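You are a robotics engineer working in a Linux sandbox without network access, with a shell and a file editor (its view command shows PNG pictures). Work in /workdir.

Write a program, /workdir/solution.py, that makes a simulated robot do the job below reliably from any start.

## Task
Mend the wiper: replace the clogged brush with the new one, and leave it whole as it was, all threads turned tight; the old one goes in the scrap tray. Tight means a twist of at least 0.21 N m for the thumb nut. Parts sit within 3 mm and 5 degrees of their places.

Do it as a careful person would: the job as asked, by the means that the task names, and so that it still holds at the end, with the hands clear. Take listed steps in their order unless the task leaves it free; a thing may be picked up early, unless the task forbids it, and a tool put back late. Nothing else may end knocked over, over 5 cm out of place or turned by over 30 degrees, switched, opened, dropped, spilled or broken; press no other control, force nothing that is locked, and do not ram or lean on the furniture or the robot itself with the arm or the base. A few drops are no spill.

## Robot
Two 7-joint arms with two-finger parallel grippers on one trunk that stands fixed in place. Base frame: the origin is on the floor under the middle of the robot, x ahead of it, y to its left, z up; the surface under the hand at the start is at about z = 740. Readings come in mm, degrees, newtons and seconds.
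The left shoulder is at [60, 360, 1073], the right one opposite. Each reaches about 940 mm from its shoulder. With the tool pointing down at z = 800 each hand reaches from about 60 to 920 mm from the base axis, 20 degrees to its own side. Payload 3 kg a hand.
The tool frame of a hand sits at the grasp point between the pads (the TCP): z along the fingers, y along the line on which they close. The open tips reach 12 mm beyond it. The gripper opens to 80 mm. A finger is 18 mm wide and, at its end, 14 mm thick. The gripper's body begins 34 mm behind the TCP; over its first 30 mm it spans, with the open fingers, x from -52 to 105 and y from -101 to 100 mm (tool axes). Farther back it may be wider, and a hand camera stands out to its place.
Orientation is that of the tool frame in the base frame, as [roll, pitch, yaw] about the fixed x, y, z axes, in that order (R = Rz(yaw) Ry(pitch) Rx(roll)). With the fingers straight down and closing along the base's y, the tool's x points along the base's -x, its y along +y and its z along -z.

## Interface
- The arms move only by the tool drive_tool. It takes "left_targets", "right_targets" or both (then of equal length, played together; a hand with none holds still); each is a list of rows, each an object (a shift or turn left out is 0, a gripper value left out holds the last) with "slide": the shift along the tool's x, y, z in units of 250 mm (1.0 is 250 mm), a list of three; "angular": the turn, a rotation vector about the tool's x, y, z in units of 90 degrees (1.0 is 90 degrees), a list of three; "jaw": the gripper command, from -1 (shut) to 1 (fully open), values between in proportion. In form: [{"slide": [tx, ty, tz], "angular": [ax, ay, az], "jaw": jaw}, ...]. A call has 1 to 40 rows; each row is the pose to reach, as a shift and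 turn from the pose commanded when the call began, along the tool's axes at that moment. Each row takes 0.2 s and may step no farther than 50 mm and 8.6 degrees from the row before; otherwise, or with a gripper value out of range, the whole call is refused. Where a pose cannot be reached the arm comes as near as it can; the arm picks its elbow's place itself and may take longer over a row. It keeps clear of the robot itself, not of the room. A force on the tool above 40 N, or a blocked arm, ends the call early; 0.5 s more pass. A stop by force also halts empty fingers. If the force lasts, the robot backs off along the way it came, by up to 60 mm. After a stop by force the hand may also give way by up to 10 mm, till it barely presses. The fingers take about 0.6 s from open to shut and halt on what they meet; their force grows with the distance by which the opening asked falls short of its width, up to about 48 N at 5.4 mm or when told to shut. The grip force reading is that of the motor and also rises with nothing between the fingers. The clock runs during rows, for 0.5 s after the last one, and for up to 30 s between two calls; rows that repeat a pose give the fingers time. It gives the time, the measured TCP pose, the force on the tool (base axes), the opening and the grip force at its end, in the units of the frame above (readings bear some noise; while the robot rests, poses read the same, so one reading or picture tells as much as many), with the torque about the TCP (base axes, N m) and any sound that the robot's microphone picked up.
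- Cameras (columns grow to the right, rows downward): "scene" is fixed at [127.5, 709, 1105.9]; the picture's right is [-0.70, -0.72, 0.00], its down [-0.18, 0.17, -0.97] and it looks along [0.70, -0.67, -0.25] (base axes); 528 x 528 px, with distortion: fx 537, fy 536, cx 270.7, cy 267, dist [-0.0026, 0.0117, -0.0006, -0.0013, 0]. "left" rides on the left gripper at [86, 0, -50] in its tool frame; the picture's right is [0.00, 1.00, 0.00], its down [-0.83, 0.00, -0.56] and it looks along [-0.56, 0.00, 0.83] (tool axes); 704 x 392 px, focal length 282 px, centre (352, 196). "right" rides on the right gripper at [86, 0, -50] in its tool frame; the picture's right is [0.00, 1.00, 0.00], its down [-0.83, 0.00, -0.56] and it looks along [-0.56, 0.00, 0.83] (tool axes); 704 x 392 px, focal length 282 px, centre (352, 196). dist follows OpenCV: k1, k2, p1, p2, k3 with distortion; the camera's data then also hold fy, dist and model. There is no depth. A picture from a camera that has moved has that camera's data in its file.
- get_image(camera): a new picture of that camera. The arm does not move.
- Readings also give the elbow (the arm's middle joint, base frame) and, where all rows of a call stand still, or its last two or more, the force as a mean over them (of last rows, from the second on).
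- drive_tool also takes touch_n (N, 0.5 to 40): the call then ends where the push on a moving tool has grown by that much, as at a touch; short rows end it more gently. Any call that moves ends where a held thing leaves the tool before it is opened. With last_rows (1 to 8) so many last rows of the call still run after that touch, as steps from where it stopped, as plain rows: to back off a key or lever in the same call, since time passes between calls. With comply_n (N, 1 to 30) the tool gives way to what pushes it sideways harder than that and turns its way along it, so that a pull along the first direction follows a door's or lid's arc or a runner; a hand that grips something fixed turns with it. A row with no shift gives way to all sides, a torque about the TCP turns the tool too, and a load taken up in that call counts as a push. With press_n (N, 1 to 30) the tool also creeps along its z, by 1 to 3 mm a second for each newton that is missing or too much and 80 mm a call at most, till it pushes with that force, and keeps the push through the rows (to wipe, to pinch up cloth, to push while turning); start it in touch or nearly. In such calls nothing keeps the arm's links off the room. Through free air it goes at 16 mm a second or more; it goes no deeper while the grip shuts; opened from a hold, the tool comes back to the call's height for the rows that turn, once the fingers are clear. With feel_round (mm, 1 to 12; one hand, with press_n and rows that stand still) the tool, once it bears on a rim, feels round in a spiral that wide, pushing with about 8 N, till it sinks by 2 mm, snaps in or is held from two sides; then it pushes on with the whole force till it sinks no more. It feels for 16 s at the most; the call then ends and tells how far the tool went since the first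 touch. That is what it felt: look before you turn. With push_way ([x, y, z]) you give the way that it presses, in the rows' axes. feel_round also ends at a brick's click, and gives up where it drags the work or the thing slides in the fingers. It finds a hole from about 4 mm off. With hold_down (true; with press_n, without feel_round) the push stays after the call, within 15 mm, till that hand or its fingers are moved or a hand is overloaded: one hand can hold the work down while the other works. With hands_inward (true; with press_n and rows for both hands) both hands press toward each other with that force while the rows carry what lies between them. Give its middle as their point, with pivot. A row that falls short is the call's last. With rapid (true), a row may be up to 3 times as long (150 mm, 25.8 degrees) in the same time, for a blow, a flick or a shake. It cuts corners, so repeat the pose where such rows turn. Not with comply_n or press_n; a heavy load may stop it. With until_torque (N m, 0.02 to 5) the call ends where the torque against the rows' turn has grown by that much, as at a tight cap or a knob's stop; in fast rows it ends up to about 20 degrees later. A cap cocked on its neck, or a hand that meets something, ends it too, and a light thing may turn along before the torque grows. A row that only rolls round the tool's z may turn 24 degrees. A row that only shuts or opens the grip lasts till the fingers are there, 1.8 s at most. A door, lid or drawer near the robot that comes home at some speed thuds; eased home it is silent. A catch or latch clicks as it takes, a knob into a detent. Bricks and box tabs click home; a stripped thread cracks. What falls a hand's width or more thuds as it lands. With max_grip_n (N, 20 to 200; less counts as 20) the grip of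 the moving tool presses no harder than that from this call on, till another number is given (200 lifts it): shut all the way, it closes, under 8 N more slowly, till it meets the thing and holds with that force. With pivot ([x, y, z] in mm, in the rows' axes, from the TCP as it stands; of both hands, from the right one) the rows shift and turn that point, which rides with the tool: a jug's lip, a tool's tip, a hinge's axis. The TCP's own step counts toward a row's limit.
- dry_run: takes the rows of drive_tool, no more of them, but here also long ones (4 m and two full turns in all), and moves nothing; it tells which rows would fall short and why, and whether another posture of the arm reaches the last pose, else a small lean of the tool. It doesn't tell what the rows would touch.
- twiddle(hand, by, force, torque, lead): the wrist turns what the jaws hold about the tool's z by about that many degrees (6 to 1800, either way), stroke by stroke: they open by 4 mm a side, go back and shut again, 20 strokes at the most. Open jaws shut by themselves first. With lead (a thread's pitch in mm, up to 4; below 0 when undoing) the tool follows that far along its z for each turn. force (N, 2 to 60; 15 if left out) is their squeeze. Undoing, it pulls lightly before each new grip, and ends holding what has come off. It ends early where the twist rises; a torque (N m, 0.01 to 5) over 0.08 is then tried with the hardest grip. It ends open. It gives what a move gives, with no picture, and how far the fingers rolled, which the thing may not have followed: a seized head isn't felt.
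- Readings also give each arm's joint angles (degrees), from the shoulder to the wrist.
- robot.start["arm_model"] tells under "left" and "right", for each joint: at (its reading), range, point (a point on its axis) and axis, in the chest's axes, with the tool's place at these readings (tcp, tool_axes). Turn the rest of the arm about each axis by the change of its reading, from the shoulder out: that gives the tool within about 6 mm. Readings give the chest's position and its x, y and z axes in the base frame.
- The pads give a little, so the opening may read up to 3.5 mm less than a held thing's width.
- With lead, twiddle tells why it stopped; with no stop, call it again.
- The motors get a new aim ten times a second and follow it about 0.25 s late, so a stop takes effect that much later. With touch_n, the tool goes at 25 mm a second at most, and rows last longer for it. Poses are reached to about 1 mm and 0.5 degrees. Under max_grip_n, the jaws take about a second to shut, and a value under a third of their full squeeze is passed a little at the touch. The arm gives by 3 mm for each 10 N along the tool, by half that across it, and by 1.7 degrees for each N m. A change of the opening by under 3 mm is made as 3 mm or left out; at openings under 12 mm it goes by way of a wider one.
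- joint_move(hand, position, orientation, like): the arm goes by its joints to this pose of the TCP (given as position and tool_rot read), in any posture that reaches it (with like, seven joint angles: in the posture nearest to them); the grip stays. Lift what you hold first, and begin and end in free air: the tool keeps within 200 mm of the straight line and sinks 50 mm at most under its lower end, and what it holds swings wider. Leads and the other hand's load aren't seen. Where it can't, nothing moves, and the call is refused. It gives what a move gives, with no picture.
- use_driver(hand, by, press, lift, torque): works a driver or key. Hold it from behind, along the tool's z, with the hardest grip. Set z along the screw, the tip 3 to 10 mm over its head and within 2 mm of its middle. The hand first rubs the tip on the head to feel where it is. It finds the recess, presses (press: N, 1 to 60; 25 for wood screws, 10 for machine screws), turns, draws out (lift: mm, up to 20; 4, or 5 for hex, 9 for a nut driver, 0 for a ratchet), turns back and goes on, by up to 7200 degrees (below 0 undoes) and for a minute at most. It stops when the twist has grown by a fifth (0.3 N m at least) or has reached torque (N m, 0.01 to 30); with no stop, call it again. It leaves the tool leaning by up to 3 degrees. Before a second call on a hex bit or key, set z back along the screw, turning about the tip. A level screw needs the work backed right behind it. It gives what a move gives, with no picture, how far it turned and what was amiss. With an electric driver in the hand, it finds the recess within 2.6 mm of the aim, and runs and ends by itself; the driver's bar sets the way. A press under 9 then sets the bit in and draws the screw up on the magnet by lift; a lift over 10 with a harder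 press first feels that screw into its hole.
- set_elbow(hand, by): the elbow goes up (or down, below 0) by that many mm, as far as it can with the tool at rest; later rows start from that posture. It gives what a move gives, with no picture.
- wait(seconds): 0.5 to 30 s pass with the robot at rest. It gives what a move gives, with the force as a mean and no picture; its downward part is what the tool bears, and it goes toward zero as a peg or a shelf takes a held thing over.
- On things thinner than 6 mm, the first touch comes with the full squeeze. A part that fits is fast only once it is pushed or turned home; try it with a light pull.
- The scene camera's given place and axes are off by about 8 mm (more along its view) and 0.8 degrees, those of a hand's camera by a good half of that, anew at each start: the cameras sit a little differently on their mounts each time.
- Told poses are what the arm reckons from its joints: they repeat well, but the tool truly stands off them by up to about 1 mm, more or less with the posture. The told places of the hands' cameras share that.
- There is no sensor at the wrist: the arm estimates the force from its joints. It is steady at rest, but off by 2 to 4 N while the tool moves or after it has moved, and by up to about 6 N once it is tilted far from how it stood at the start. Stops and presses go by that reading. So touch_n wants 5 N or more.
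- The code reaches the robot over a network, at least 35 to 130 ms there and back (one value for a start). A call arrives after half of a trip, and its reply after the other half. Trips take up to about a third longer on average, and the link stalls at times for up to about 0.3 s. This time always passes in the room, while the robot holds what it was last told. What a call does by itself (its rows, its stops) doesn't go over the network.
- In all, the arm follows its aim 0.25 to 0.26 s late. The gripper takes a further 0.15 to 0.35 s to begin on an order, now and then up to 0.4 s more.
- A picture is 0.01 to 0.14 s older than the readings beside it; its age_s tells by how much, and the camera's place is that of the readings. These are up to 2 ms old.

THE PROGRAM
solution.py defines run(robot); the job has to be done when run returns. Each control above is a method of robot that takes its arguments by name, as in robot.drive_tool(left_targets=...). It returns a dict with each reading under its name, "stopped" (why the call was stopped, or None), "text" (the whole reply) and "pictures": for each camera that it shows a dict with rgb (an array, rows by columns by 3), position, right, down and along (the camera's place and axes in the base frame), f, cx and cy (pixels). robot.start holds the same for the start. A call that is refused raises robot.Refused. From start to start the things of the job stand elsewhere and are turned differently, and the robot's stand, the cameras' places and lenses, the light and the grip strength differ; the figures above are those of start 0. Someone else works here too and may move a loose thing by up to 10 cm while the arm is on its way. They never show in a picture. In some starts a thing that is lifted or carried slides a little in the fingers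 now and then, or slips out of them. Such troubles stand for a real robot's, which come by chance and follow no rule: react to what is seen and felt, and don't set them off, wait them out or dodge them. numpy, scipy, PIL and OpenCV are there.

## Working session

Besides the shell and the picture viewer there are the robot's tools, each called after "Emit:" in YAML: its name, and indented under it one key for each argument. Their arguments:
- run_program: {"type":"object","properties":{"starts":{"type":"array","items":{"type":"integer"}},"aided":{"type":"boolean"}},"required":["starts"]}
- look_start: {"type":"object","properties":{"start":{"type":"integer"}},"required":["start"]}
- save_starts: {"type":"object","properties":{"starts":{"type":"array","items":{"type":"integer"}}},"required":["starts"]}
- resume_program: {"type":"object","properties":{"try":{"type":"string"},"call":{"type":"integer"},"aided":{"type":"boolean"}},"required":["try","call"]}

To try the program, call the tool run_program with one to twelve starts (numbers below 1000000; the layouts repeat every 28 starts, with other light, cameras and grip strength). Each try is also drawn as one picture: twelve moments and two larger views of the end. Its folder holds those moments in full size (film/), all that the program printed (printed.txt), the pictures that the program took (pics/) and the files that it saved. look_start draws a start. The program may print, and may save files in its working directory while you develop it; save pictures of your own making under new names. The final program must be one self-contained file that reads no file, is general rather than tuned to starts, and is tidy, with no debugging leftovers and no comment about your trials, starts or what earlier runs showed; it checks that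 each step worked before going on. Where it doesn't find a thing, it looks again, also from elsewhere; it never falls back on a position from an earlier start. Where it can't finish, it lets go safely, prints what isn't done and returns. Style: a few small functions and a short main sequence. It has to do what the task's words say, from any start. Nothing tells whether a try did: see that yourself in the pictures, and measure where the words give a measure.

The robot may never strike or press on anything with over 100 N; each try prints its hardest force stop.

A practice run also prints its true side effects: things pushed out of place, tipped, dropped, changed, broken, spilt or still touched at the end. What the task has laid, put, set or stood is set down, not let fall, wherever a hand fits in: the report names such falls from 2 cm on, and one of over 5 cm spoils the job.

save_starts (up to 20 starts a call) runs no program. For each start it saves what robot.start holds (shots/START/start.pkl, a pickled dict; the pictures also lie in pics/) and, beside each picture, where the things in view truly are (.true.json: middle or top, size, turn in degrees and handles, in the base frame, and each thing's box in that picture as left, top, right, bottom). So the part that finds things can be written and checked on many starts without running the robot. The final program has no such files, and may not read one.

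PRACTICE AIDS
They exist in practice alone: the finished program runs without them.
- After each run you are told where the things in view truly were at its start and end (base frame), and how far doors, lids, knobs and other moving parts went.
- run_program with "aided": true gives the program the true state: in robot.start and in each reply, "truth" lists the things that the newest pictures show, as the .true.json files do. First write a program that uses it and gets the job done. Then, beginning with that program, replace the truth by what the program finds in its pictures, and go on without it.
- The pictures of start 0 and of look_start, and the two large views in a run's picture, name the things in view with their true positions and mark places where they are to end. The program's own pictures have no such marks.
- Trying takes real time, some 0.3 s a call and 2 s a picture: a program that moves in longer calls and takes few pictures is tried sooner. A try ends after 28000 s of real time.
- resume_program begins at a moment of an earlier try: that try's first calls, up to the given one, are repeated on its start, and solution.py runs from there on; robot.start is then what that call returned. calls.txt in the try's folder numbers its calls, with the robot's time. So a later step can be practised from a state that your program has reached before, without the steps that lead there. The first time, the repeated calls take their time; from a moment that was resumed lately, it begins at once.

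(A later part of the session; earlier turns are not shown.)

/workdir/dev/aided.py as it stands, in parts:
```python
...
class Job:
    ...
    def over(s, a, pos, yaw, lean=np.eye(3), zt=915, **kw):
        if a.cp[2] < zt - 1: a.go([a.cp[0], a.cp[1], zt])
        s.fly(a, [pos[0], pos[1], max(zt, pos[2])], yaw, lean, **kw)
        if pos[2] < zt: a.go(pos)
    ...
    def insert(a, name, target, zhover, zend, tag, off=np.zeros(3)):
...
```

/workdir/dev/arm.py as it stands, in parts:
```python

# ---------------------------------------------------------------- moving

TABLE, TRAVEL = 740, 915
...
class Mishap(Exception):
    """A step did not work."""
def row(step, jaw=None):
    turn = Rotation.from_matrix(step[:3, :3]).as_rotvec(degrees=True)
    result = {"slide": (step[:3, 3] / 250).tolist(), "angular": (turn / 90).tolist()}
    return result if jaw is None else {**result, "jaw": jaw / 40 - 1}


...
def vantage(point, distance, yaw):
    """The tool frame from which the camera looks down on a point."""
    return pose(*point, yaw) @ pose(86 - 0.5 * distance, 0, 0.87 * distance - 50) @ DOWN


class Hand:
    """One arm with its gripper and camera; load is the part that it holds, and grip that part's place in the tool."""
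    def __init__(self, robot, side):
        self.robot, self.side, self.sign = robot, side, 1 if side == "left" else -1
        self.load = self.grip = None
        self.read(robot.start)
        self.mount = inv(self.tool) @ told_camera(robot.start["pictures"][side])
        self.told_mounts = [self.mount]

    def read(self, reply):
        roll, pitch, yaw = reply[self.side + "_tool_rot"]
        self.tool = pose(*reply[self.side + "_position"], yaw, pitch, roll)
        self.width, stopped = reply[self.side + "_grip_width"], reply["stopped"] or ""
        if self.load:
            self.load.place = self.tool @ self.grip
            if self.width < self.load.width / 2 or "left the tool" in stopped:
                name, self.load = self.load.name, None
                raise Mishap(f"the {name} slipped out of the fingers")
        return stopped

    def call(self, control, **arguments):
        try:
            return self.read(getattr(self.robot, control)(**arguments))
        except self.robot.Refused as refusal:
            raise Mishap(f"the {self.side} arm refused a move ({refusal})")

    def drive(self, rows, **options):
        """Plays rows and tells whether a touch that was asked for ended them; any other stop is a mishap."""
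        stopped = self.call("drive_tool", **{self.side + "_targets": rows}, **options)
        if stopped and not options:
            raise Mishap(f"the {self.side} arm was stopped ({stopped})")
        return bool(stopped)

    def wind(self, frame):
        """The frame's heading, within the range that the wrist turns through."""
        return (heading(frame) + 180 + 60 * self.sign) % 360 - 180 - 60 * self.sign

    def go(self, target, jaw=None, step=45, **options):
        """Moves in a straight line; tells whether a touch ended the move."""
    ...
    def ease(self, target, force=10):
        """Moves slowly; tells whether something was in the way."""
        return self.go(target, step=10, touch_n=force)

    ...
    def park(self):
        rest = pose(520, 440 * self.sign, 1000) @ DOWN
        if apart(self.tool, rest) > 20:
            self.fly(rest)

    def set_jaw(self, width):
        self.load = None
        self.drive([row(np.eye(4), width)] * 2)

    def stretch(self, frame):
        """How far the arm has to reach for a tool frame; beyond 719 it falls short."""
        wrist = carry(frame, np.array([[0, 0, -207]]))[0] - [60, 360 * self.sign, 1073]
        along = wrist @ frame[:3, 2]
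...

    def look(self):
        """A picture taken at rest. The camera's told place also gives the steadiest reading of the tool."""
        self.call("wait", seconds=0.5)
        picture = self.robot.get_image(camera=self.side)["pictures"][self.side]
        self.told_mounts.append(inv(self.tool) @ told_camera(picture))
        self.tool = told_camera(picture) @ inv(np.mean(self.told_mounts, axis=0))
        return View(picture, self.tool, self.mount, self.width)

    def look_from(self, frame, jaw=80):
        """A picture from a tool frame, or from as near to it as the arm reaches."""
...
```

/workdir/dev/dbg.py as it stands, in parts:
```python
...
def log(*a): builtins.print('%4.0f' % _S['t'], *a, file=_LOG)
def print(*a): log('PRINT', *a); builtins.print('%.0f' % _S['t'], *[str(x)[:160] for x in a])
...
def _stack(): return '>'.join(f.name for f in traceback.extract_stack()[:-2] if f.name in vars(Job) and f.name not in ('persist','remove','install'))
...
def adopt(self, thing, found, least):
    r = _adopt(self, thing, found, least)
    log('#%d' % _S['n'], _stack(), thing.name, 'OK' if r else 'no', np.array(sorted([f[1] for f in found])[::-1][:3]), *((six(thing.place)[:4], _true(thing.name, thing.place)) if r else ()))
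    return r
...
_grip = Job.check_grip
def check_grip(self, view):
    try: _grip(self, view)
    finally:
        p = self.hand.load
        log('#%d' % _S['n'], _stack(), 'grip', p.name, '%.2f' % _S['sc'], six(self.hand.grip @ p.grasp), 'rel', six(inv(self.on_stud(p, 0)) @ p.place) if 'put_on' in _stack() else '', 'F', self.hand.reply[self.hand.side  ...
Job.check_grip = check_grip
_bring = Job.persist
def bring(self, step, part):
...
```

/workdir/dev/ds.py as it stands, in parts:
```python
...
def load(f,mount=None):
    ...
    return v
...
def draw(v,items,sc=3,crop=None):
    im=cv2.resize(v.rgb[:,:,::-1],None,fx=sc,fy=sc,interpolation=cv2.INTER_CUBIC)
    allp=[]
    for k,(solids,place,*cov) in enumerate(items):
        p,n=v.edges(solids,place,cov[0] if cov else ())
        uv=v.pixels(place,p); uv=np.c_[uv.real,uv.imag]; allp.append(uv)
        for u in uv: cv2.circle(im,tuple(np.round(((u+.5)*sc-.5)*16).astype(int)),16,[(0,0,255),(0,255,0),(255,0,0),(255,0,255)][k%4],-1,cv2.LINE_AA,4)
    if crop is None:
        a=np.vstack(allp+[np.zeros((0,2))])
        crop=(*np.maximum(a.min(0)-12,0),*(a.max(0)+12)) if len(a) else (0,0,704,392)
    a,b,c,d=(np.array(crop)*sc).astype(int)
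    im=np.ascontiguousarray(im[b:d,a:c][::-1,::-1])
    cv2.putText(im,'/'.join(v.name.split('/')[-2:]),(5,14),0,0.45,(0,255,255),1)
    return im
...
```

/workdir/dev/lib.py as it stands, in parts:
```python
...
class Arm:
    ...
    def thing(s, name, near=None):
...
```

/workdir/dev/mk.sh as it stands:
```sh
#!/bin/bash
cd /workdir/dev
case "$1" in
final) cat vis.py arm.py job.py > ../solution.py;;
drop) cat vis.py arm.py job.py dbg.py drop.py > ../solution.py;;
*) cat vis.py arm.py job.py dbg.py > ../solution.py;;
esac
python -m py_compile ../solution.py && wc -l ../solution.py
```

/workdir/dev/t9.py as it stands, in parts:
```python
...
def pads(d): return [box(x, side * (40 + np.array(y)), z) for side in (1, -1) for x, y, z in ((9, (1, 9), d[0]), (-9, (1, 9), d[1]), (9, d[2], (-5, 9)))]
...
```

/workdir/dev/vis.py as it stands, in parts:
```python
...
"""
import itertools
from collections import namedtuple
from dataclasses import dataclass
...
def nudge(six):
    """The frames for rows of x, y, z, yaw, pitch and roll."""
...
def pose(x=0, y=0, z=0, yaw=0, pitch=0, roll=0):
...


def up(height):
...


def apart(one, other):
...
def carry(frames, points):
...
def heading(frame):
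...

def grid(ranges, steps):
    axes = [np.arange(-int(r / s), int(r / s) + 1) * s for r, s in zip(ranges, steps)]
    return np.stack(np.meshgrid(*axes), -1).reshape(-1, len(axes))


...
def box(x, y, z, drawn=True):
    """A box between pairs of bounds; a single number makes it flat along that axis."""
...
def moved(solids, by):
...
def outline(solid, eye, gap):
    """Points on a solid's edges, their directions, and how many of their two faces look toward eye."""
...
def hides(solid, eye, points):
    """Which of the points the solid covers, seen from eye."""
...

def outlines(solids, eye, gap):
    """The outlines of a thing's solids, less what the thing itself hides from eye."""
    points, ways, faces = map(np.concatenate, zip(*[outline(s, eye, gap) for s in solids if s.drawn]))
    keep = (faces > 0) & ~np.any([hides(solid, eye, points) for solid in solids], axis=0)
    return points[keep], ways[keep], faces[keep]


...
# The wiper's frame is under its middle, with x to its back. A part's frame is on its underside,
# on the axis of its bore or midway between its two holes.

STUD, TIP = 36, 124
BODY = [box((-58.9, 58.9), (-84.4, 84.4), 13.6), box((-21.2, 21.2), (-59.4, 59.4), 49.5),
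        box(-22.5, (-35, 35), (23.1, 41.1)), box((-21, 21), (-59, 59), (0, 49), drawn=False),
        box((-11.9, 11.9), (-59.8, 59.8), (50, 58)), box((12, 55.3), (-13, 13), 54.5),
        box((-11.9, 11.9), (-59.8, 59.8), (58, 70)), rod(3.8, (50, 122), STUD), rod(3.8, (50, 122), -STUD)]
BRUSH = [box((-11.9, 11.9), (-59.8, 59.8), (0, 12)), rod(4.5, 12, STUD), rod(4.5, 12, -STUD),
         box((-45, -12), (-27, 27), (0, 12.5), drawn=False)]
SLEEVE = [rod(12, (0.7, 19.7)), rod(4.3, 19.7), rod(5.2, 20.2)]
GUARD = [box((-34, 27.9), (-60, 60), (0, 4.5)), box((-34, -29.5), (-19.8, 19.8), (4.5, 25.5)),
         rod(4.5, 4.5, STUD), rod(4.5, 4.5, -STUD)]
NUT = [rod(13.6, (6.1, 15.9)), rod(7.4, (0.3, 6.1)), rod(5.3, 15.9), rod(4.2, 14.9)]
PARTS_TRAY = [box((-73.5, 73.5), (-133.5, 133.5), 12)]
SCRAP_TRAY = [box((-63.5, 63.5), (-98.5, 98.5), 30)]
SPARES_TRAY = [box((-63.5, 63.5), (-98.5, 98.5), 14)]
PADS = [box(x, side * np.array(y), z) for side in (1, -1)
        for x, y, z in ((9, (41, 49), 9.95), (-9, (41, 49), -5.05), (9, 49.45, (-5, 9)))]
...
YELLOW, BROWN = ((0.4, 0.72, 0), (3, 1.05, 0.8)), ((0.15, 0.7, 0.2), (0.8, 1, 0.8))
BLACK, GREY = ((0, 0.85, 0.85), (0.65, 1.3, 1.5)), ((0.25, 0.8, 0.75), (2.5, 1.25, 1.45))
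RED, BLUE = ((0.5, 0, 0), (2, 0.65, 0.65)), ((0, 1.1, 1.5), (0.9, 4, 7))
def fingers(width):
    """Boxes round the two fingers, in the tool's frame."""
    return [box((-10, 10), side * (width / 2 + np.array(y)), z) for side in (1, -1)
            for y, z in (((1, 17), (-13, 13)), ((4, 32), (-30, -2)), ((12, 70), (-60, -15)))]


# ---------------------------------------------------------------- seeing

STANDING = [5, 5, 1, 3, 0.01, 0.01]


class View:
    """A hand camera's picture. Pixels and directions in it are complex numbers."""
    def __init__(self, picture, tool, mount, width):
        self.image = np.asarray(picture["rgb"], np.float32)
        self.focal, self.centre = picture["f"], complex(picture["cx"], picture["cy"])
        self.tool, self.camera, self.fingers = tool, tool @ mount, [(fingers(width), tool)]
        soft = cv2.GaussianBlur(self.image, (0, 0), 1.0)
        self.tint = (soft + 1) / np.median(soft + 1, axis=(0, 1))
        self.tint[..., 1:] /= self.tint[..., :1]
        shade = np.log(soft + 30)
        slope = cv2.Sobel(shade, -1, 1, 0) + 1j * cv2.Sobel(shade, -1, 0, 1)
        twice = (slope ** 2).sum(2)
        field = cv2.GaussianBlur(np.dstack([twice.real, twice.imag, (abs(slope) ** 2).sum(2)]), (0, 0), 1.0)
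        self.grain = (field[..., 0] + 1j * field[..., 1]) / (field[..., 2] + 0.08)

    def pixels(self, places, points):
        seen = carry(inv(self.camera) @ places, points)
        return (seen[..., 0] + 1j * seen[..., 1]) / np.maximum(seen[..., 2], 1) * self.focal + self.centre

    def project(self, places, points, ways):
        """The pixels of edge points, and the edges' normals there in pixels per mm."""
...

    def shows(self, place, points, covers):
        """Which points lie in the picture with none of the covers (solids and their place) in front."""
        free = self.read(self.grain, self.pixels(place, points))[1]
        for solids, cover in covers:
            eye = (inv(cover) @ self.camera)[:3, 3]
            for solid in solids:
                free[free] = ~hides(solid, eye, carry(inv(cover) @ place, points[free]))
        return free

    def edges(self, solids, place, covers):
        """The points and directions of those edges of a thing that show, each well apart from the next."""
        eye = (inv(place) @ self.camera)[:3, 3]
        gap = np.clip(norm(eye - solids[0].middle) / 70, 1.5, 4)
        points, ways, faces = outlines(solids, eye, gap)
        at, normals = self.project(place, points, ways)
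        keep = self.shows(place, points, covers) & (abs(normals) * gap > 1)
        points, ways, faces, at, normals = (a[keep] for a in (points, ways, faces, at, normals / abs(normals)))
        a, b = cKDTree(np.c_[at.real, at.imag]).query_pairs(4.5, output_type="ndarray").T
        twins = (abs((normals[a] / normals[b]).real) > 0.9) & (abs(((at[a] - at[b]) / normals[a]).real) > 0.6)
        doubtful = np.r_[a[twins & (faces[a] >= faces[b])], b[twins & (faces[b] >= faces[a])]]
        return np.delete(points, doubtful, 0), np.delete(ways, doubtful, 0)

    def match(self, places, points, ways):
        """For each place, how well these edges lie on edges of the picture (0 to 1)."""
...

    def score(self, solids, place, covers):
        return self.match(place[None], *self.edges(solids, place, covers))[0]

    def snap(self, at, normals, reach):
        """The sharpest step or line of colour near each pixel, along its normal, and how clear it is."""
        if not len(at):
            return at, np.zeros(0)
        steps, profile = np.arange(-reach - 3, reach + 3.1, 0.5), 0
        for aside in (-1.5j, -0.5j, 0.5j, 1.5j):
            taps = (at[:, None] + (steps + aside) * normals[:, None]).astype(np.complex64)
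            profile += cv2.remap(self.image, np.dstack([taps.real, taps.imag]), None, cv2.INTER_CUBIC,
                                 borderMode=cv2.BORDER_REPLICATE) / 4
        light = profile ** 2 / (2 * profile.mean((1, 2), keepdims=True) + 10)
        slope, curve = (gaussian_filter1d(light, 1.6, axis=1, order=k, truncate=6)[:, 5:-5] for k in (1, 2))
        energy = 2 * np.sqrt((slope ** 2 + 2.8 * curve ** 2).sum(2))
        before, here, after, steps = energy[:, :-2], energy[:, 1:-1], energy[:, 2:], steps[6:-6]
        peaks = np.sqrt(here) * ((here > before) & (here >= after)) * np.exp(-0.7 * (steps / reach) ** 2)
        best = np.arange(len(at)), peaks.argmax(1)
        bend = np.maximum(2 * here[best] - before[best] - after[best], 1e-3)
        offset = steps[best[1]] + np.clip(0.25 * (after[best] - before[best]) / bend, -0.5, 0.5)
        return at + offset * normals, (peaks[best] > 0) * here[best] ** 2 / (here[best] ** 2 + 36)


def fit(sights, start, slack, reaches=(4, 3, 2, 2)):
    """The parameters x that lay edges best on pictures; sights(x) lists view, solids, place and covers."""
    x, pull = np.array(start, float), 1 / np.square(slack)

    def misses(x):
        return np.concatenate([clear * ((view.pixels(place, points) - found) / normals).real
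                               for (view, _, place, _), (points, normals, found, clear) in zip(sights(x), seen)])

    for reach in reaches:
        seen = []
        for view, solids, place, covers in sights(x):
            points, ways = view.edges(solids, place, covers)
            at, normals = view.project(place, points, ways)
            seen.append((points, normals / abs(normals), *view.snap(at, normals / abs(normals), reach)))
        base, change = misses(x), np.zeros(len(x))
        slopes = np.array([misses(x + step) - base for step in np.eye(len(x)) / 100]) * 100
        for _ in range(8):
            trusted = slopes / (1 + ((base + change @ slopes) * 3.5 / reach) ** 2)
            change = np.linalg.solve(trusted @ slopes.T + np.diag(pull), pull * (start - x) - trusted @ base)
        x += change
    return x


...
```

```bash
cd /workdir/dev && cp vis.py vis_016.py && cp job.py job_016.py && cp arm.py arm_016.py && python - <<'E'
s=open('vis.py').read()
def rep(a,b):
    global s
    assert s.count(a)==1,a
    s=s.replace(a,b)
def between(a,b,new):
    global s
    i=s.index(a); j=s.index(b,i) if b else len(s)
    s=s[:i]+new+s[j:]
rep("import itertools\n","import copy\nimport itertools\n")
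rep('''def grid(ranges, steps):
    axes = [np.arange(-int(r / s), int(r / s) + 1) * s for r, s in zip(ranges, steps)]
''','''def level(frame):
    return pose(*frame[:3, 3], heading(frame))


def grid(ranges, steps):
    axes = [np.arange(-round(r / s), round(r / s) + 1) * s for r, s in zip(ranges, steps)]
''')
between("def outlines(","# ------",'''def hidden(covers, eye, points):
    """Which of the points the covers (pairs of solids and their place) hide from eye."""
    result = np.zeros(len(points), bool)
    for solids, place in covers:
        own = carry(inv(place), np.vstack([eye, points]))
        for solid in solids:
            result |= hides(solid, own[0], own[1:])
    return result


def outlines(solids, eye, gap):
    """The outlines of a thing's solids, less what the thing itself hides from eye."""
    points, ways, faces = map(np.concatenate, zip(*[outline(s, eye, gap) for s in solids if s.drawn]))
    keep = (faces > 0) & ~hidden([(solids, np.eye(4))], eye, points)
    return points[keep], ways[keep], faces[keep]


def resting(solids, frame):
    """The frame, shifted till the middle of the solids is over the origin and their lowest point at its height."""
    points = carry(frame, np.vstack([outline(solid, np.zeros(3), 2)[0] for solid in solids]))
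    return pose(*-(points.min(0) + points.max(0))[:2] / 2, -points[:, 2].min()) @ frame


''')
rep('''STUD, TIP = 36, 124
''','''def tray(x, y, rim):
    rims = [line for side in (1, -1) for line in (box(side * x, (-y, y), rim), box((-x, x), side * y, rim))]
    return [box((-x, x), (-y, y), FLOOR, drawn=False), *rims]


STUD, TIP, FLOOR = 36, 124, 4
''')
rep("two holes.\n\ndef","two holes.\n\ndef")
between("PARTS_TRAY =","PADS =","PARTS_TRAY, SCRAP_TRAY, SPARES_TRAY = tray(73.5, 133.5, 12), tray(63.5, 98.5, 30), tray(63.5, 98.5, 14)\n")
rep('''((4, 32), (-30, -2)), ((12, 70), (-60, -15)))]
''','''((4, 32), (-30, -2)), ((12, 70), (-60, -15)))]


def gripper(width):
    """Points all over the fingers and the gripper's body, in the tool's frame."""
    body = [box((-52, 105), (-101, 101), -34), box(-52, (-101, 101), (-220, -34)), box(105, (-101, 101), (-90, -34))]
    return np.vstack([solid.middle + grid(solid.half, (solid.half + 1e-6) / np.ceil(solid.half / 5 + 1e-6))
                      for solid in fingers(width) + body])
''')
rep("self.tool, self.camera, self.fingers = tool, tool @ mount, [(fingers(width), tool)]","self.tool, self.camera, self.width, self.covers = tool, tool @ mount, width, []")
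rep('''    def pixels(self''','''    def behind(self, *covers):
        """The same view, less what the fingers and these covers hide."""
        view = copy.copy(self)
        view.covers = [(fingers(self.width), self.tool), *covers]
        return view

    def pixels(self''')
between("    def shows(","    def edges(",'''    def shows(self, points):
        inside = self.read(self.grain, self.pixels(np.eye(4), points))[1]
        return inside & ~hidden(self.covers, self.camera[:3, 3], points)

''')
rep("def edges(self, solids, place, covers)","def edges(self, solids, place)")
rep("self.shows(place, points, covers) &","self.shows(carry(place, points)) &")
between("    def score(","    def snap(","")
between("def fit(",None,'''def agreement(views, solids, places):
    """For each of some places close together, how well a thing there fits the views (0 to 1)."""
    edges = [view.edges(solids, places[len(places) // 2]) for view in views]
    scores = [view.match(places, *some) for view, some in zip(views, edges)]
    return np.average(scores, 0, [len(points) + 1e-6 for points, _ in edges])


def fit(views, solids, placed, start, slack, reaches=(4, 3, 2, 2)):
    """The parameters x that lay a thing's edges best on the views; placed(x) gives the thing's place."""
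    x, pull = np.array(start, float), 1 / np.square(slack)

    def misses(x):
        place = placed(x)
        return np.concatenate([clear * ((view.pixels(place, points) - found) / normals).real
                               for view, (points, normals, found, clear) in zip(views, seen)])

    for reach in reaches:
        place, seen = placed(x), []
        for view in views:
            points, ways = view.edges(solids, place)
            at, normals = view.project(place, points, ways)
            seen.append((points, normals / abs(normals), *view.snap(at, normals / abs(normals), reach)))
        base, change = misses(x), np.zeros(len(x))
        slopes = np.array([misses(x + step) - base for step in np.eye(len(x)) / 100]) * 100
        for _ in range(8):
            trusted = slopes / (1 + ((base + change @ slopes) * 3.5 / reach) ** 2)
            change = np.linalg.solve(trusted @ slopes.T + np.diag(pull), pull * (start - x) - trusted @ base)
        x += change
    return x


def settle(views, solids, place, about, ranges, slack):
    """Seeks a thing near place by shifts and turns in the frame about; gives its place and how well it fits."""
    def placed(x):
        return about @ nudge(x) @ inv(about) @ place

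    step = apart(place @ pose(*solids[0].middle), views[0].camera) / 130
    trials = grid(ranges, [step] * 3 + [1.5 * step] * 3)
    place = placed(fit(views, solids, placed, trials[agreement(views, solids, placed(trials)).argmax()], slack))
    return place, agreement(views, solids, place[None])[0]


def guesses(view, thing, around, radius, lie=np.eye(4)):
    """Rough places, with scores, of a thing that rests within radius of a point, tilted as in the frame lie."""
    step, mark = norm(around - view.camera[:3, 3]) / 100, (lie @ pose(*thing.mark))[:3, 3]
    spots = around + mark + grid([radius, radius, 0], [step] * 3)
    tint = view.read(view.tint, view.pixels(np.eye(4), spots))[0]
    spots = spots[(thing.colour[0] < tint).all(1) & (tint < thing.colour[1]).all(1)]
    spots = spots[view.shows(spots)]
    if not len(spots):
        return []
    turns = nudge(grid([0, 0, 0, thing.turn if abs(lie[2, 2]) > 0.99 else 180, 0, 0], [3] * 6)) @ pose(*-mark) @ lie
    trials = (nudge(np.c_[spots, 0 * spots])[:, None] @ turns).reshape(-1, 4, 4)
    points, ways, _ = outlines(thing.solids, 2000 * lie[2, :3], 1.5 + thing.solids[0].half[1] / 10)
    lying = abs(ways @ lie[2, :3]) < 0.8
    scores, found = view.match(trials, points[lying], ways[lying]), []
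    while len(found) < 5 and scores.max() > 0.2:
        found.append((trials[scores.argmax()], scores.max()))
        scores[apart(trials, found[-1][0]) < 3 * step] = 0
    return found


def search(view, thing, around, radius):
    """The likeliest places, with their scores, of a thing that stands level within radius of a point."""
    found = [(*settle([view], thing.solids, start, start, [3, 3, 0, 3, 0, 0], STANDING), rough)
             for start, rough in guesses(view, thing, around, radius)]
    return [(place, min(score, rough + 0.1)) for place, score, rough in found]


def locate(views, solids, start, eye):
    """A thing's place, free in all six ways, and its score in several views; start is how it looked from eye."""
    about = pose(*carry(start, solids[0].middle)[0])
    about[:3, :3] = Rotation.align_vectors(about[:3, 3] - eye, [0, 0, 1])[0].as_matrix()
    place, _ = settle(views, solids, start, about, [0, 0, 25, 0, 15, 15], [5] * 6)
    return settle(views, solids, place, place, [2, 2, 2, 3, 6, 6], [5] * 6)


def pad_mount(view):
    """The camera's mount that puts the wide open pads where the picture shows them."""
    tool, _ = settle([view], PADS, view.tool, view.camera, [14, 14, 20, 0, 0, 0], [5, 5, 8, 0.01, 0.01, 0.01])
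    return inv(tool) @ view.camera


def refine_mount(views, mount, solids, place):
    """The camera's mount under which views of one thing from several sides agree, and the worst of their scores."""
    def placed(x):
        for view in views:
            view.camera = view.tool @ nudge(x[4:]) @ mount
        return place @ pose(*x[:4])

    x = fit(views, solids, placed, np.zeros(10), [5, 5, 3, 3, 1, 1, 0.01, 0.7, 0.7, 0.7], (6, 5, 4, 3, 2, 2, 2))
    return nudge(x[4:]) @ mount, min(agreement([view], solids, placed(x)[None])[0] for view in views)
''')
open('vis.py','w').write(s)

s=open('arm.py').read()
rep("        self.load = self.grip = None\n","        self.load = self.grip = self.span = None\n")
rep("self.width < self.load.width / 2","self.width < self.span / 2")
rep('''    def look(self):''','''    def reaches(self, frame):
        bearing = np.degrees(np.arctan2(frame[1, 3] - 360 * self.sign, frame[0, 3] - 60))
        return self.stretch(frame) < 712 and -205 < (self.wind(frame) - bearing) * self.sign < 119

    def look(self):''')
rep('''        self.drive([row(np.eye(4), width)] * 2)''','''        self.drive([row(np.eye(4), width)] * 2)''')
rep('"jaw": jaw / 40 - 1}','"jaw": min(jaw / 40 - 1, 1)}')
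open('arm.py','w').write(s)
E
python -c "
import scipy,numpy;print(scipy.__version__,numpy.__version__)"
```

```text
1.16.1 2.3.5
```

```bash
cd /workdir/dev && cat > job.py <<'E'


# ---------------------------------------------------------------- the job

NUT_REST, THREAD = 114.1, 1.25
STROKE, STROKE_RISE = 110, 0.38
LEANS = [(pitch, roll) for pitch in range(-60, 61, 20) for roll in range(-60, 61, 20)]


@dataclass(eq=False)
class Thing:
    """Something to be found: mark is a point on it that has its colour, turn how far it may be turned either way."""
    name: str
    solids: list
    colour: tuple
    mark: tuple
    turn: float
    place: np.ndarray = None


@dataclass(eq=False, kw_only=True)
class Part(Thing):
    """A part of the wiper. Its seat, and its height while it is on the studs, count from the wiper's foot.

    grasp and width tell how it is held, other_holds how else it can be, and tilts at which pitches it can lie.
    """
    grasp: np.ndarray
    width: float
    seat: float
    tray: Thing
    spot: tuple
    stud: float = 0
    other_holds: tuple = ()
    tilts: tuple = (0,)
    height: float = None

    def laid(self):
        return self.tray.place @ pose(*self.spot, FLOOR)


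def brush(name, colour, tray):
    ends = [(pose(0, y, 13.5, yaw=90) @ DOWN, 24) for y in (48, -48)]
    return Part(name, BRUSH, colour, (-28, 0, 11), 180, grasp=pose(-29.5, 0, 15.3, 180, 20) @ DOWN, width=49.5,
                seat=70, tray=tray, spot=(15, 0), other_holds=ends)


def sleeve(stud, tray, spot):
    return Part("spacer sleeve", SLEEVE, BLACK, (8, 0, 16), 0, grasp=up(16) @ DOWN, width=23.2,
                seat=82.1, tray=tray, spot=spot, stud=stud, tilts=(0, 90))


def guard(tray, spot):
    holds = [(pose(-3, y, 8.3, yaw=90) @ DOWN, 62) for y in (0, 45, -45)] + [(pose(-32, 0, 21) @ DOWN, 40)]
    return Part("finger guard", GUARD, YELLOW, (10, 0, 4.5), 180, grasp=pose(-31.5, 0, 21, 90, 12) @ DOWN, width=4.5,
                seat=102.2, tray=tray, spot=spot, other_holds=holds, tilts=(0, 160, -90))


def nut(stud, tray, spot):
    return Part("thumb nut", NUT, YELLOW, (9.5, 0, 14), 0, grasp=up(14.5) @ DOWN, width=27,
                seat=106.8, tray=tray, spot=spot, stud=stud, tilts=(0, 45, 90, 180))


def swung(grasp, yaw, pitch):
    """A grasp turned about the middle of the pads."""
    return grasp @ pose(z=6, yaw=yaw, pitch=pitch) @ up(-6)


class Job:
    def __init__(self, robot):
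        self.hands = [Hand(robot, "left"), Hand(robot, "right")]
        self.hand, self.turning, self.bench = self.hands[0], None, TABLE
        self.trays = tray, scrap, spares = (Thing("parts tray", PARTS_TRAY, GREY, (0, 0, FLOOR), 30),
                                            Thing("scrap tray", SCRAP_TRAY, RED, (0, 0, FLOOR), 90),
                                            Thing("spares tray", SPARES_TRAY, BLUE, (-45, 70, FLOOR), 90))
        self.old, self.new = brush("clogged brush", BROWN, scrap), brush("new brush", BLACK, spares)
        self.sleeves = [sleeve(STUD, tray, (45, -45)), sleeve(-STUD, tray, (15, -80))]
        self.guard = guard(tray, (5, 62))
        self.nuts = [nut(STUD, tray, (-15, -45)), nut(-STUD, tray, (-45, -80))]
        self.parts = [self.new, self.old, *self.sleeves, self.guard, *self.nuts]
        for part in self.parts[1:]:
            part.height = part.seat
        self.wiper = Thing("wiper", self.stack(), GREY, (-45, 60, 14), 30)

    # ---- finding things

    def stack(self, without=None):
        """The solids of the wiper with the parts that are on it."""
        return BODY + [solid._replace(drawn=solid.drawn and part is not self.turning)
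                       for part in self.parts if part.height and part is not without
                       for solid in moved(part.solids, (0, part.stud, part.height))]

    def on_stud(self, part, height):
        return self.wiper.place @ pose(0, part.stud, height)

    def onto(self, thing, view):
        """The view, less what the held part and the wiper hide of a thing."""
        held = [(self.hand.load.solids, view.tool @ self.hand.grip)] if self.hand.load else []
        return view.behind(*held, *([] if thing is self.wiper else [(self.stack(thing), self.wiper.place)]))

    def survey(self):
        """Finds the wiper, the trays and the new brush, from above both halves of the bench."""
        found = {thing: [] for thing in (self.wiper, self.new, *self.trays)}
        for yaw in (0, 25, -25):
            for hand in self.hands:
                middle = np.array([750, 190 * hand.sign, TABLE])
                view = hand.look_from(vantage(middle, 450, yaw * hand.sign))
                view.camera = view.tool @ pad_mount(view)
                for thing, places in found.items():
                    places += search(view.behind(), thing, middle + [0, 0, FLOOR * (thing is self.new)], 330)
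            missing = [thing.name for thing, places in found.items() if not self.adopt(thing, places, 0.5)]
            if not missing:
                return
        raise Mishap("not found: " + ", ".join(missing))

    def adopt(self, thing, found, least):
        """Takes the best of the places found for a thing, other than its twin's, if that one is good enough."""
        twins = [part for part in self.parts if part.solids is thing.solids and part is not thing and not part.height]
        found = [(place, score) for place, score in found if all(apart(place, twin.place) > 15 for twin in twins)]
        place, score = max(found, key=lambda pair: pair[1], default=(None, 0))
        if score > least:
            thing.place = up(self.bench - place[2, 3]) @ place if thing in self.trays else place
        return score > least

    def calibrate(self, hand):
        """Measures how a camera sits on its hand, from the pads and from the wiper seen from several sides."""
        looks = pose(-70, 0, 220), pose(z=170, yaw=60), pose(z=170, yaw=-60), pose(-60, 0, 170, pitch=-30), up(170)
        self.use(hand)
        for _ in range(3):
            views = [hand.look_from(self.wiper.place @ look @ DOWN) for look in looks]
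            hand.mount = np.median([pad_mount(view) for view in views], axis=0)
            views[0].camera = views[0].tool @ hand.mount
            self.track(self.wiper, views[0])
            hand.mount, score = refine_mount([v.behind() for v in views], hand.mount, self.stack(), self.wiper.place)
            if score > 0.45:
                self.track(self.wiper, hand.look())
                self.bench = self.wiper.place[2, 3]
                return
        raise Mishap(f"the {hand.side} camera's pictures of the wiper do not agree")

    def sight(self, thing, view):
        """Measures the place of a free-standing thing anew; tells whether the view shows it."""
        self.wiper.solids, view = self.stack(), self.onto(thing, view)
        sure, least = (0.55, 0.36) if thing is self.wiper else (0.65, 0.55)
        found = [settle([view], thing.solids, thing.place, pose(*thing.place[:3, 3]), [5, 5, 0, 3, 0, 0], STANDING)]
        if self.adopt(thing, found, sure):
            return True
        return self.adopt(thing, found + search(view, thing, thing.place[:3, 3], 130), least)

    def track(self, thing, view):
        """Tells whether a thing is where it was. If it is not, it is found, from elsewhere if need be."""
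        before = thing.place
        if self.sight(thing, view):
            return apart(before, thing.place) < 8 and abs(heading(thing.place @ inv(before))) < 6
        for yaw in (0, 50, -50):
            if self.sight(thing, self.hand.look_from(vantage(before[:3, 3], 330, yaw))):
                return False
        raise Mishap(f"the {thing.name} is not to be seen")

    def gauge(self, part, view, about, spread=4):
        """Measures how high a part stands on its stud; tells whether it is there."""
        start, slack = self.on_stud(part, about), [0.3, 0.3, 5, 0.3, 0.5, 0.5]
        place, score = settle([self.onto(part, view)], part.solids, start, start, [0, 0, spread, 0, 0, 0], slack)
        if score > 0.45:
            part.place, part.height = place, (inv(self.wiper.place) @ place)[2, 3]
        return score > 0.45

    def recover(self, part):
        """Finds a part that got away: on its stud, or else lying or leaning on the bench or on the wiper."""
        below = np.r_[(self.wiper if part.place is None else part).place[:2, 3], self.bench]
        view, part.height = self.hand.look_from(self.wiper.place @ pose(-40, part.stud, 190) @ DOWN), None
        self.sight(self.wiper, view)
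        if self.gauge(part, view, (part.seat + TIP) / 2, (TIP - part.seat) / 2 + 1):
            return
        for distance, radius in ((280, 150), (450, 330)):
            views = [self.onto(part, self.hand.look_from(vantage(below, distance, yaw))) for yaw in (0, 60, -60)]
            found = []
            for tilts, least in (([(tilt, 0) for tilt in part.tilts], 0.7), ([] if part.stud else LEANS, 0.5)):
                lies = [resting(part.solids, pose(pitch=pitch, roll=roll)) for pitch, roll in tilts]
                rough = [(*guess, view.camera[:3, 3]) for view in views for lie in lies for height in (5, part.seat)
                         for guess in guesses(view, part, below + [0, 0, height], radius, lie)]
                rough.sort(key=lambda guess: -guess[1])
                found += [locate(views, part.solids, start, eye) for start, _, eye in rough[:16]]
                if self.adopt(part, found, least):
                    return
        raise Mishap(f"the {part.name} is not to be seen")

    def check_grip(self, view):
        """Measures how the held part sits in the fingers; tells whether it shows there."""
        hand, ranges, slack = self.hand, [12, 0, 16, 0, 12, 0], [5, 0.3, 5, 0.5, 5, 0.5]
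        place, score = settle([view.behind()], hand.load.solids, view.tool @ hand.grip, view.tool, ranges, slack)
        if score > 0.4:
            hand.grip, hand.load.place = inv(view.tool) @ place, place
        return score > 0.4

    # ---- choosing how to take and to lay

    def has_room(self, tool, width):
        """Whether the open hand reaches a tool frame, and can come straight down to it."""
        if tool[2, 2] > -0.55 or not self.hand.reaches(tool):
            return False
        loose = [part for part in self.parts if not part.height and part is not self.hand.load]
        things = [(self.stack(), self.wiper.place)] + [(thing.solids, thing.place) for thing in (*self.trays, *loose)]
        things = [([s._replace(half=s.half + [2.6, 2.6, 0.2]) for s in solids], place) for solids, place in things]
        points = carry(tool, gripper(width + 16))
        points = points[points[:, 2] < self.bench + TIP + 30]
        return (points[:, 2] > self.bench).all() and not hidden(things, tool[:3, 3] + [0, 0, 1e5], points).any()

    def choose_grasp(self, part):
        """The grasp of a loose part that has room and is most like the usual one, with the part's width there."""
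        holds = [(part.grasp, part.width), *part.other_holds]
        spins = range(-180, 180, 15) if part.stud else [0]
        options = itertools.product(range(len(holds)), spins, (0, 180), range(-180, 180, 5), (0, 1, 2, 4, 6))
        for hold, spin, flip, pitch, lift in sorted(options, key=lambda o: abs(np.array(o)) @ [30, 0.02, 0.1, 1, 3]):
            place, grasp = part.place @ pose(yaw=spin), swung(holds[hold][0], flip, pitch)
            if self.has_room(up(lift) @ place @ grasp, holds[hold][1]):
                part.place = place
                return inv(place) @ up(lift) @ place @ grasp, holds[hold][1]
        raise Mishap(f"there is no room for the fingers at the {part.name}")

    def choose_drop_off(self, part):
        """The tool frame that has room and brings the held part down in its tray most nearly upright."""
        hand, tools = self.hand, []
        options = itertools.product((0, 180, 90, -90), range(-180, 180, 3), (1.5, 4, 8))
        for turn, pitch, gap in sorted(options, key=lambda o: abs(np.array(o)) @ [0.1, 1, 1]):
            lie = resting(part.solids, pose(yaw=turn) @ inv(hand.grip) @ pose(pitch=pitch) @ hand.grip)
            tools.append(part.laid() @ up(gap) @ lie @ inv(hand.grip))
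            if self.has_room(tools[-1], hand.span):
                return tools[-1]
        return tools[0]

    # ---- handling parts

    def use(self, hand):
        self.hand = hand
        self.hands[hand is self.hands[0]].park()

    def approach(self, part):
        """Brings the open hand above a part, which it measures anew; gives the grasp and the width to expect."""
        for _ in range(4):
            grasp, width = (part.grasp, part.width) if part.height else self.choose_grasp(part)
            place = self.on_stud(part, TIP + 15) if part.height else up(70) @ part.place
            view = self.hand.look_from(place @ grasp, width + 16)
            if self.track(self.wiper if part.height else part, view):
                if part.height and not self.gauge(part, view, part.height):
                    break
                return grasp, width
        raise Mishap(f"the {part.name} is not where it seemed to be")

    def take(self, part, goal):
        """Grips a part and lifts it clear, with the hand that best reaches both it and the goal."""
        places = goal, self.on_stud(part, part.height) if part.height else pose(*part.place[:3, 3])
        hand = min(self.hands, key=lambda hand: max(hand.stretch(place @ part.grasp) for place in places))
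        self.use(hand)
        grasp, width = self.approach(part)
        if part.height and part in self.nuts:
            self.unscrew(part)
        tool = part.place @ grasp
        hand.go(up(0 if apart(hand.tool, tool) < 10 else 25) @ tool)
        if hand.ease(tool):
            hand.go(up(1.5) @ hand.tool)
        if apart(hand.tool, tool) > 8:
            raise Mishap(f"the fingers do not get to the {part.name}")
        hand.set_jaw(0)
        if abs(hand.width - width) > 2.5:
            raise Mishap(f"the fingers missed the {part.name}")
        on_wiper, tool = apart(part.place, self.wiper.place @ up(TIP)) < 90, hand.tool
        hand.load, hand.grip, hand.span, part.height = part, inv(grasp), width, None
        if hand.ease(up(max(20, on_wiper * (self.bench + TIP + 8 - part.place[2, 3]))) @ tool, 14):
            hand.ease(tool)
            hand.set_jaw(width + 16)
            raise Mishap(f"the {part.name} does not come off")

    def lay(self, part):
        """Sets the held part down in its tray."""
        hand, tray = self.hand, part.tray
        for _ in range(3):
            view = hand.look_from(up(130) @ self.choose_drop_off(part))
            self.check_grip(view)
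            if self.track(tray, view):
                break
        tool = self.choose_drop_off(part)
        hand.go(up(55) @ tool)
        if hand.ease(tool, 8) and apart(hand.tool, tool) > 8:
            hand.ease(tool, 12)
        hand.set_jaw(hand.span + 16)
        part.place = pose(*part.place[:2, 3], self.bench + FLOOR, heading(part.place))
        hand.go(up(70) @ hand.tool)
        if not self.sight(part, hand.look()):
            raise Mishap(f"the {part.name} does not stand as it should")
        if (abs(inv(tray.place) @ part.place)[:2, 3] > tray.solids[0].half[:2] - 10).any():
            raise Mishap(f"the {part.name} is not in the {tray.name}")

    def hover(self, part):
        """Holds the part just above the studs, in line with them as nearly as the arm can."""
        hand, aside = self.hand, pose(x=0 if part.stud else -40)
        for _ in range(3):
            view = hand.look_from(self.on_stud(part, TIP + 22) @ part.grasp @ aside)
            self.check_grip(view)
            if self.track(self.wiper, view):
                break
        for _ in range(5):
            hand.go(self.on_stud(part, TIP + 4) @ inv(hand.grip), step=20)
            view = hand.look()
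            if not self.check_grip(view):
                raise Mishap(f"the {part.name} does not sit well in the fingers")
            if part.stud:
                self.sight(self.wiper, view)
            if norm((inv(self.on_stud(part, TIP)) @ part.place)[:2, 3]) < 0.35:
                return

    def put_on(self, part, rest):
        """Slides the held part down the studs to the height rest, trying a little to each side where it catches."""
        hand = self.hand
        if norm((hand.grip @ part.grasp)[:3, :3] - np.eye(3)) > 0.3:
            raise Mishap(f"the {part.name} has to be set down and gripped anew")
        self.hover(part)
        for x, y in ((0, 0), (-0.7, 0), (0.7, 0), (0, 0.7), (0, -0.7), (-1.5, 0), (1.5, 0), (0, 1.5), (0, -1.5)):
            hand.go(up(rest - 1 - (inv(self.wiper.place) @ part.place)[2, 3]) @ hand.tool, step=3, touch_n=10)
            self.check_grip(hand.look())
            height = (inv(self.wiper.place) @ part.place)[2, 3]
            if height < rest + 2:
                break
            hand.go(self.on_stud(part, height + 2) @ pose(x, y) @ inv(hand.grip))
        else:
            raise Mishap(f"the {part.name} does not go down the stud")
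        hand.set_jaw(part.width + 16)
        part.height = rest

    # ---- turning nuts

    def centre(self, nut, yaw=-25):
        """Puts the open fingers round a nut. Yaws from -25 to 85 keep them clear of the guard's tab."""
        self.turning = nut
        self.hand.go(self.on_stud(nut, nut.height) @ pose(yaw=yaw * np.sign(nut.stud)) @ nut.grasp, step=15)

    def check_nut(self, nut):
        view = self.hand.look()
        if not (self.track(self.wiper, view) and self.gauge(nut, view, nut.height)):
            self.approach(nut)

    def spin(self, nut, strokes):
        """Turns a nut by strokes of the wrist; below 0 undoes it."""
        rolls, wide = -np.sign(nut.stud) * np.linspace(0, STROKE, 6), nut.width + 10
        out, back = (0, wide) if strokes * rolls[-1] > 0 else (wide, 0)
        rows = [row(pose(yaw=roll), out) for roll in rolls] + [row(pose(yaw=roll), back) for roll in rolls[::-1]]
        self.centre(nut)
        self.hand.drive(rows * abs(strokes) + [row(np.eye(4), wide)])
        self.check_nut(nut)

    def unscrew(self, nut):
        """Undoes a nut till it rises no more."""
        for _ in range(14):
            before = nut.height
            self.spin(nut, -3)
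            if before > NUT_REST - 0.8 and nut.height - before < 0.6:
                return

    def screw(self, nut):
        """Runs a nut down and tightens it, till it has twice withstood a twist well above what counts as tight."""
        for _ in range(14):
            strokes = int((nut.height - nut.seat - 0.5) / STROKE_RISE)
            if strokes > 0:
                self.spin(nut, min(strokes, 3))
            if strokes < 3:
                break
        firm = 0
        for torque in [0.35] * 12 + [0.3] * 6:
            self.centre(nut, 30 + 45 * np.sign(nut.stud))
            stopped = self.hand.call("twiddle", hand=self.hand.side, by=60, force=60, torque=torque, lead=THREAD)
            self.check_nut(nut)
            firm += "torque asked for" in stopped and nut.height < nut.seat + 1
            if firm == 2:
                return
        raise Mishap("the thumb nut does not get tight")

    # ---- the steps

    def remove(self, part):
        self.take(part, part.laid())
        self.lay(part)

    def install(self, part):
        rest = NUT_REST if part in self.nuts else part.seat
        if not part.height or part.height > rest + 1.5:
            self.take(part, self.on_stud(part, rest))
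            self.put_on(part, rest)
        self.approach(part)
        if part.height > rest + 1.5:
            raise Mishap(f"the {part.name} is not down on its seat")
        if part in self.nuts:
            self.screw(part)

    def persist(self, step, part):
        """Does a step; after a mishap it finds the part and starts the step over."""
        for attempt in range(8):
            try:
                if attempt:
                    self.let_go()
                    self.recover(part)
                return step(part)
            except Mishap as mishap:
                print(f"Trouble: {mishap}.")
        raise Mishap("it failed again and again")

    def let_go(self):
        """Empties the hand, setting down what it holds."""
        if self.hand.load:
            self.lay(self.hand.load)
        if self.hand.width < 75:
            self.hand.set_jaw(self.hand.width + 10)


def run(robot):
    job = Job(robot)
    steps = [(f"take off the {part.name}", job.persist, job.remove, part)
             for part in (*job.nuts, job.guard, *job.sleeves, job.old)]
    steps += [(f"put on the {part.name}", job.persist, job.install, part)
              for part in (job.new, *job.sleeves, job.guard, *job.nuts)]
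    steps = [("find the things", job.survey)] + [("check a camera", job.calibrate, h) for h in job.hands[::-1]] + steps
    try:
        while steps:
            steps[0][1](*steps[0][2:])
            steps.pop(0)
        print("The wiper is mended.")
    except Mishap as mishap:
        print(f"Stopped: {mishap}. Not done: " + "; ".join(step[0] for step in steps) + ".")
    try:
        job.let_go()
        job.hand.park()
    except Mishap as mishap:
        print(f"The hand could not be taken clear: {mishap}.")
E
python - <<'E'
import sys; sys.path.insert(0,'/workdir/dev')
from vis import *
DOWN=pose(pitch=180)
print(np.allclose(pose(-29.5, 0, 15.3, pitch=-20) @ pose(yaw=180) @ DOWN, pose(-29.5, 0, 15.3, 180, 20) @ DOWN))
print(np.allclose(pose(-31.5, 0, 21, roll=-12) @ pose(yaw=90) @ DOWN, pose(-31.5, 0, 21, 90, 12) @ DOWN))
for t in (160,200,-90,90): print(t, resting(GUARD,pose(pitch=t))[:3,3], carry(resting(GUARD,pose(pitch=t)),np.array([[28,0,4.5],[-29.5,0,25.5],[-34,0,0]]))[:,2])
print(len(gripper(40)))
E
```

```text
True
True
160 [-7.22681932  0.         13.8725676 ] [ 0.0673868   0.         25.50125248]
200 [-2.09651717  0.         35.5908467 ] [40.93879392  1.53909064 23.96216183]
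-90 [12.75  0.   34.  ] [62.   4.5  0. ]
90 [-12.75   0.    27.9 ] [-0.1 57.4 61.9]
6833
```

```bash
cd /workdir/dev && python - <<'E'
s=open('job.py').read()
def rep(a,b):
    global s
    assert s.count(a)==1,a
    s=s.replace(a,b)
rep("spot=(15, 0)","spot=(0, 0)"); rep("guard(tray, (5, 62))","guard(tray, (2, 62))")
open('job.py','w').write(s)
s=open('vis.py').read()
rep('''def level(frame):
    return pose(*frame[:3, 3], heading(frame))


''','')
open('vis.py','w').write(s)
s=open('dbg.py').read()
rep('''    try: _grip(self, view)
''','''    try: return _grip(self, view)
''')
rep("(six(thing.place)[:4], _true","(six(thing.place)[:6 if 'recover' in _stack() else 4], _true")
rep("_bring = Job.persist","""_cg = Job.choose_grasp
def choose_grasp(self, part):
    t = time.process_time(); g, w = _cg(self, part); d = six(inv(part.grasp) @ g)
    if norm(d) > .1: log('   grasp', part.name, d, w, 'tool', six(part.place @ g @ DOWN), 'cpu %.0f' % (time.process_time() - t))
    return g, w
Job.choose_grasp = choose_grasp
_cd = Job.choose_drop_off
def choose_drop_off(self, part):
    t = time.process_time(); T = _cd(self, part); d = six(inv(part.laid()) @ T @ self.hand.grip)
    if norm(d[3:]) > .1 or d[2] > 2: log('   dropoff', part.name, d, 'tool', six(T @ DOWN), 'cpu %.0f' % (time.process_time() - t))
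    return T
Job.choose_drop_off = choose_drop_off
_bring = Job.persist""")
open('dbg.py','w').write(s)
s=open('ds.py').read()
rep("p,n=v.edges(solids,place,cov[0] if cov else ())","p,n=v.behind(*(cov[0] if cov else ())).edges(solids,place)")
open('ds.py','w').write(s)
E
./mk.sh final && export OMP_NUM_THREADS=1 OPENBLAS_NUM_THREADS=1 && cat > off.py <<'E'
# offline harness: a Job without a robot
import sys,pickle,glob,time,types,numpy as np
src=''.join(open('/workdir/dev/%s.py'%n).read() for n in('vis','arm','job'))
S=types.ModuleType('S');sys.modules['S']=S;exec(compile(src,'S','exec'),S.__dict__)
globals().update({k:v for k,v in S.__dict__.items() if not k.startswith('__')})
np.set_printoptions(suppress=True,precision=2,linewidth=170)
def six(P): return np.r_[P[:3,3],Rotation.from_matrix(P[:3,:3]).as_euler('ZYX',degrees=True)]
def mkjob(y0=0):
    r=types.SimpleNamespace(start=pickle.load(open('/workdir/shots/0/start.pkl','rb')));r.start.setdefault('stopped',None)
    j=Job(r);j.wiper.place=pose(745,y0,740)
    for t,p in zip(j.trays,(pose(650,y0+270,740),pose(795,y0-300,740),pose(830,y0+290,740))): t.place=p
    j.new.place=pose(845,y0+290,744)
    return j
def loadv(f):
    d=pickle.load(open(f,'rb'));v=View(d['pic'],d['tool'],d['mount'],d['width']);v.rgb=d['pic']['rgb'];v.name=f
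    T=d.get('truth') or [];v.truth=T['things'] if isinstance(T,dict) else T
    return v
E
cat > t28.py <<'E'
from off import *
for y0 in (-100,100):
  j=mkjob(y0)
  for part in (*j.nuts,j.guard,*j.sleeves,j.old,j.new):
    h=j.hand=j.hands[part is j.old];h.load,h.grip,h.span,part.height=part,inv(part.grasp),part.width,None
    t=time.time();T=j.choose_drop_off(part);part.place=up(-1)@T@h.grip;h.load=None
    g,w=j.choose_grasp(part)
    print(part.name,six(inv(part.laid())@part.place),six(inv(part.grasp)@g),w,'%.1f'%(time.time()-t))
j=mkjob(0);h=j.hand
for part in (j.nuts[0],j.sleeves[0],j.guard):
  for tilt in part.tilts[1:]:
    for yaw in (0,100,200):
      part.height=None;part.place=pose(680,170,740,yaw)@pose(x=-20,y=0)@resting(part.solids,pose(pitch=tilt));part.place[:2,3]=[640,0+100]
      t=time.time();h.load=None
      try: g,w=j.choose_grasp(part)
      except Mishap as m: print(part.name,tilt,yaw,m);continue
      h.load,h.grip,h.span=part,inv(g),w;T=j.choose_drop_off(part)
      print(part.name,tilt,yaw,'pick',six(part.place@g@DOWN)[2:],w,'lay',six(T@DOWN)[2:],'tilt %.0f'%np.degrees(np.arccos((T@h.grip)[2,2])),'%.1f'%(time.time()-t))
  part.height=part.seat
E
python t28.py
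```

```text
914 ../solution.py
thumb nut [0.  0.  0.2 0.  0.  0. ] [0. 0. 0. 0. 0. 0.] 27 0.2
thumb nut [0.  0.  0.2 0.  0.  0. ] [0. 0. 0. 0. 0. 0.] 27 0.2
finger guard [ 3.05  0.    0.5   0.    0.   -0.  ] [ 0.  0.  0. -0.  0.  0.] 4.5 0.2
spacer sleeve [ 0.   0.  -0.2  0.   0.   0. ] [0. 0. 0. 0. 0. 0.] 23.2 0.2
spacer sleeve [ 0.   0.  -0.2  0.   0.   0. ] [0. 0. 0. 0. 0. 0.] 23.2 0.2
clogged brush [16.55  0.    0.5   0.    0.   -0.  ] [-0.  0.  0. -0.  0.  0.] 49.5 0.2
new brush [16.55  0.    0.5   0.    0.   -0.  ] [-0.  0.  0. -0.  0.  0.] 49.5 0.2
thumb nut [0.  0.  0.2 0.  0.  0. ] [0. 0. 0. 0. 0. 0.] 27 0.2
thumb nut [0.  0.  0.2 0.  0.  0. ] [0. 0. 0. 0. 0. 0.] 27 0.2
finger guard [ 3.05  0.    0.5   0.    0.   -0.  ] [ 0.  0.  0. -0.  0.  0.] 4.5 0.2
spacer sleeve [ 0.   0.  -0.2  0.   0.   0. ] [0. 0. 0. 0. 0. 0.] 23.2 0.2
spacer sleeve [ 0.   0.  -0.2  0.   0.   0. ] [0. 0. 0. 0. 0. 0.] 23.2 0.2
clogged brush [16.55  0.    0.5   0.    0.   -0.  ] [-0.  0.  0. -0.  0.  0.] 49.5 0.2
new brush [16.55  0.    0.5   0.    0.   -0.  ] [-0.  0.  0. -0.  0.  0.] 49.5 0.2
thumb nut 45 0 there is no room for the fingers at the thumb nut
thumb nut 45 100 pick [756.95 -80.   -20.     0.  ] 27 lay [761.64   0.    25.     0.  ] tilt nan 1.4
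thumb nut 45 200 pick [762.89   5.66 -18.67  11.14] 27 lay [763.38   0.    25.     0.  ] tilt nan 9.5
thumb nut 90 0 pick [763.37  -1.3   -4.83  15.05] 27 lay [767.24   0.   -32.    -0.  ] tilt 63 15.0
thumb nut 90 100 pick [759.24 -80.   -20.    -0.  ] 27 lay [763.05   0.    43.     0.  ] tilt 27 1.7
thumb nut 90 200 pick [ 763.46 -160.     50.      0.  ] 27 lay [761.6   0.  -28.   -0. ] tilt 12 1.7
thumb nut 180 0 pick [758.31 135.    35.     0.  ] 27 lay [768.52  -0.   -31.     0.  ] tilt 114 10.3
thumb nut 180 100 pick [755.2 -50.  -15.    0. ] 27 lay [768.4  -0.   48.    0. ] tilt 117 22.5
thumb nut 180 200 pick [755.2 -85.  -15.   -0. ] 27 lay [768.4  -0.   48.   -0. ] tilt 117 19.9
spacer sleeve 90 0 pick [763.71  -2.61  -9.66  15.22] 23.2 lay [773.1   0.  -28.   -0. ] tilt 72 19.0
spacer sleeve 90 100 pick [757.64 -80.   -20.    -0.  ] 23.2 lay [764.63   0.    37.     0.  ] tilt 33 2.0
spacer sleeve 90 200 pick [ 758.24 -160.     45.      0.  ] 23.2 lay [764.68   0.   -24.    -0.  ] tilt 21 1.1
finger guard 160 0 there is no room for the fingers at the finger guard
finger guard 160 100 there is no room for the fingers at the finger guard
finger guard 160 200 there is no room for the fingers at the finger guard
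finger guard -90 0 there is no room for the fingers at the finger guard
finger guard -90 100 there is no room for the fingers at the finger guard
finger guard -90 200 there is no room for the fingers at the finger guard/workdir/dev/t28.py:18: RuntimeWarning: invalid value encountered in arccos
  print(part.name,tilt,yaw,'pick',six(part.place@g@DOWN)[2:],w,'lay',six(T@DOWN)[2:],'tilt %.0f'%np.degrees(np.arccos((T@h.grip)[2,2])),'%.1f'%(time.time()-t))
```

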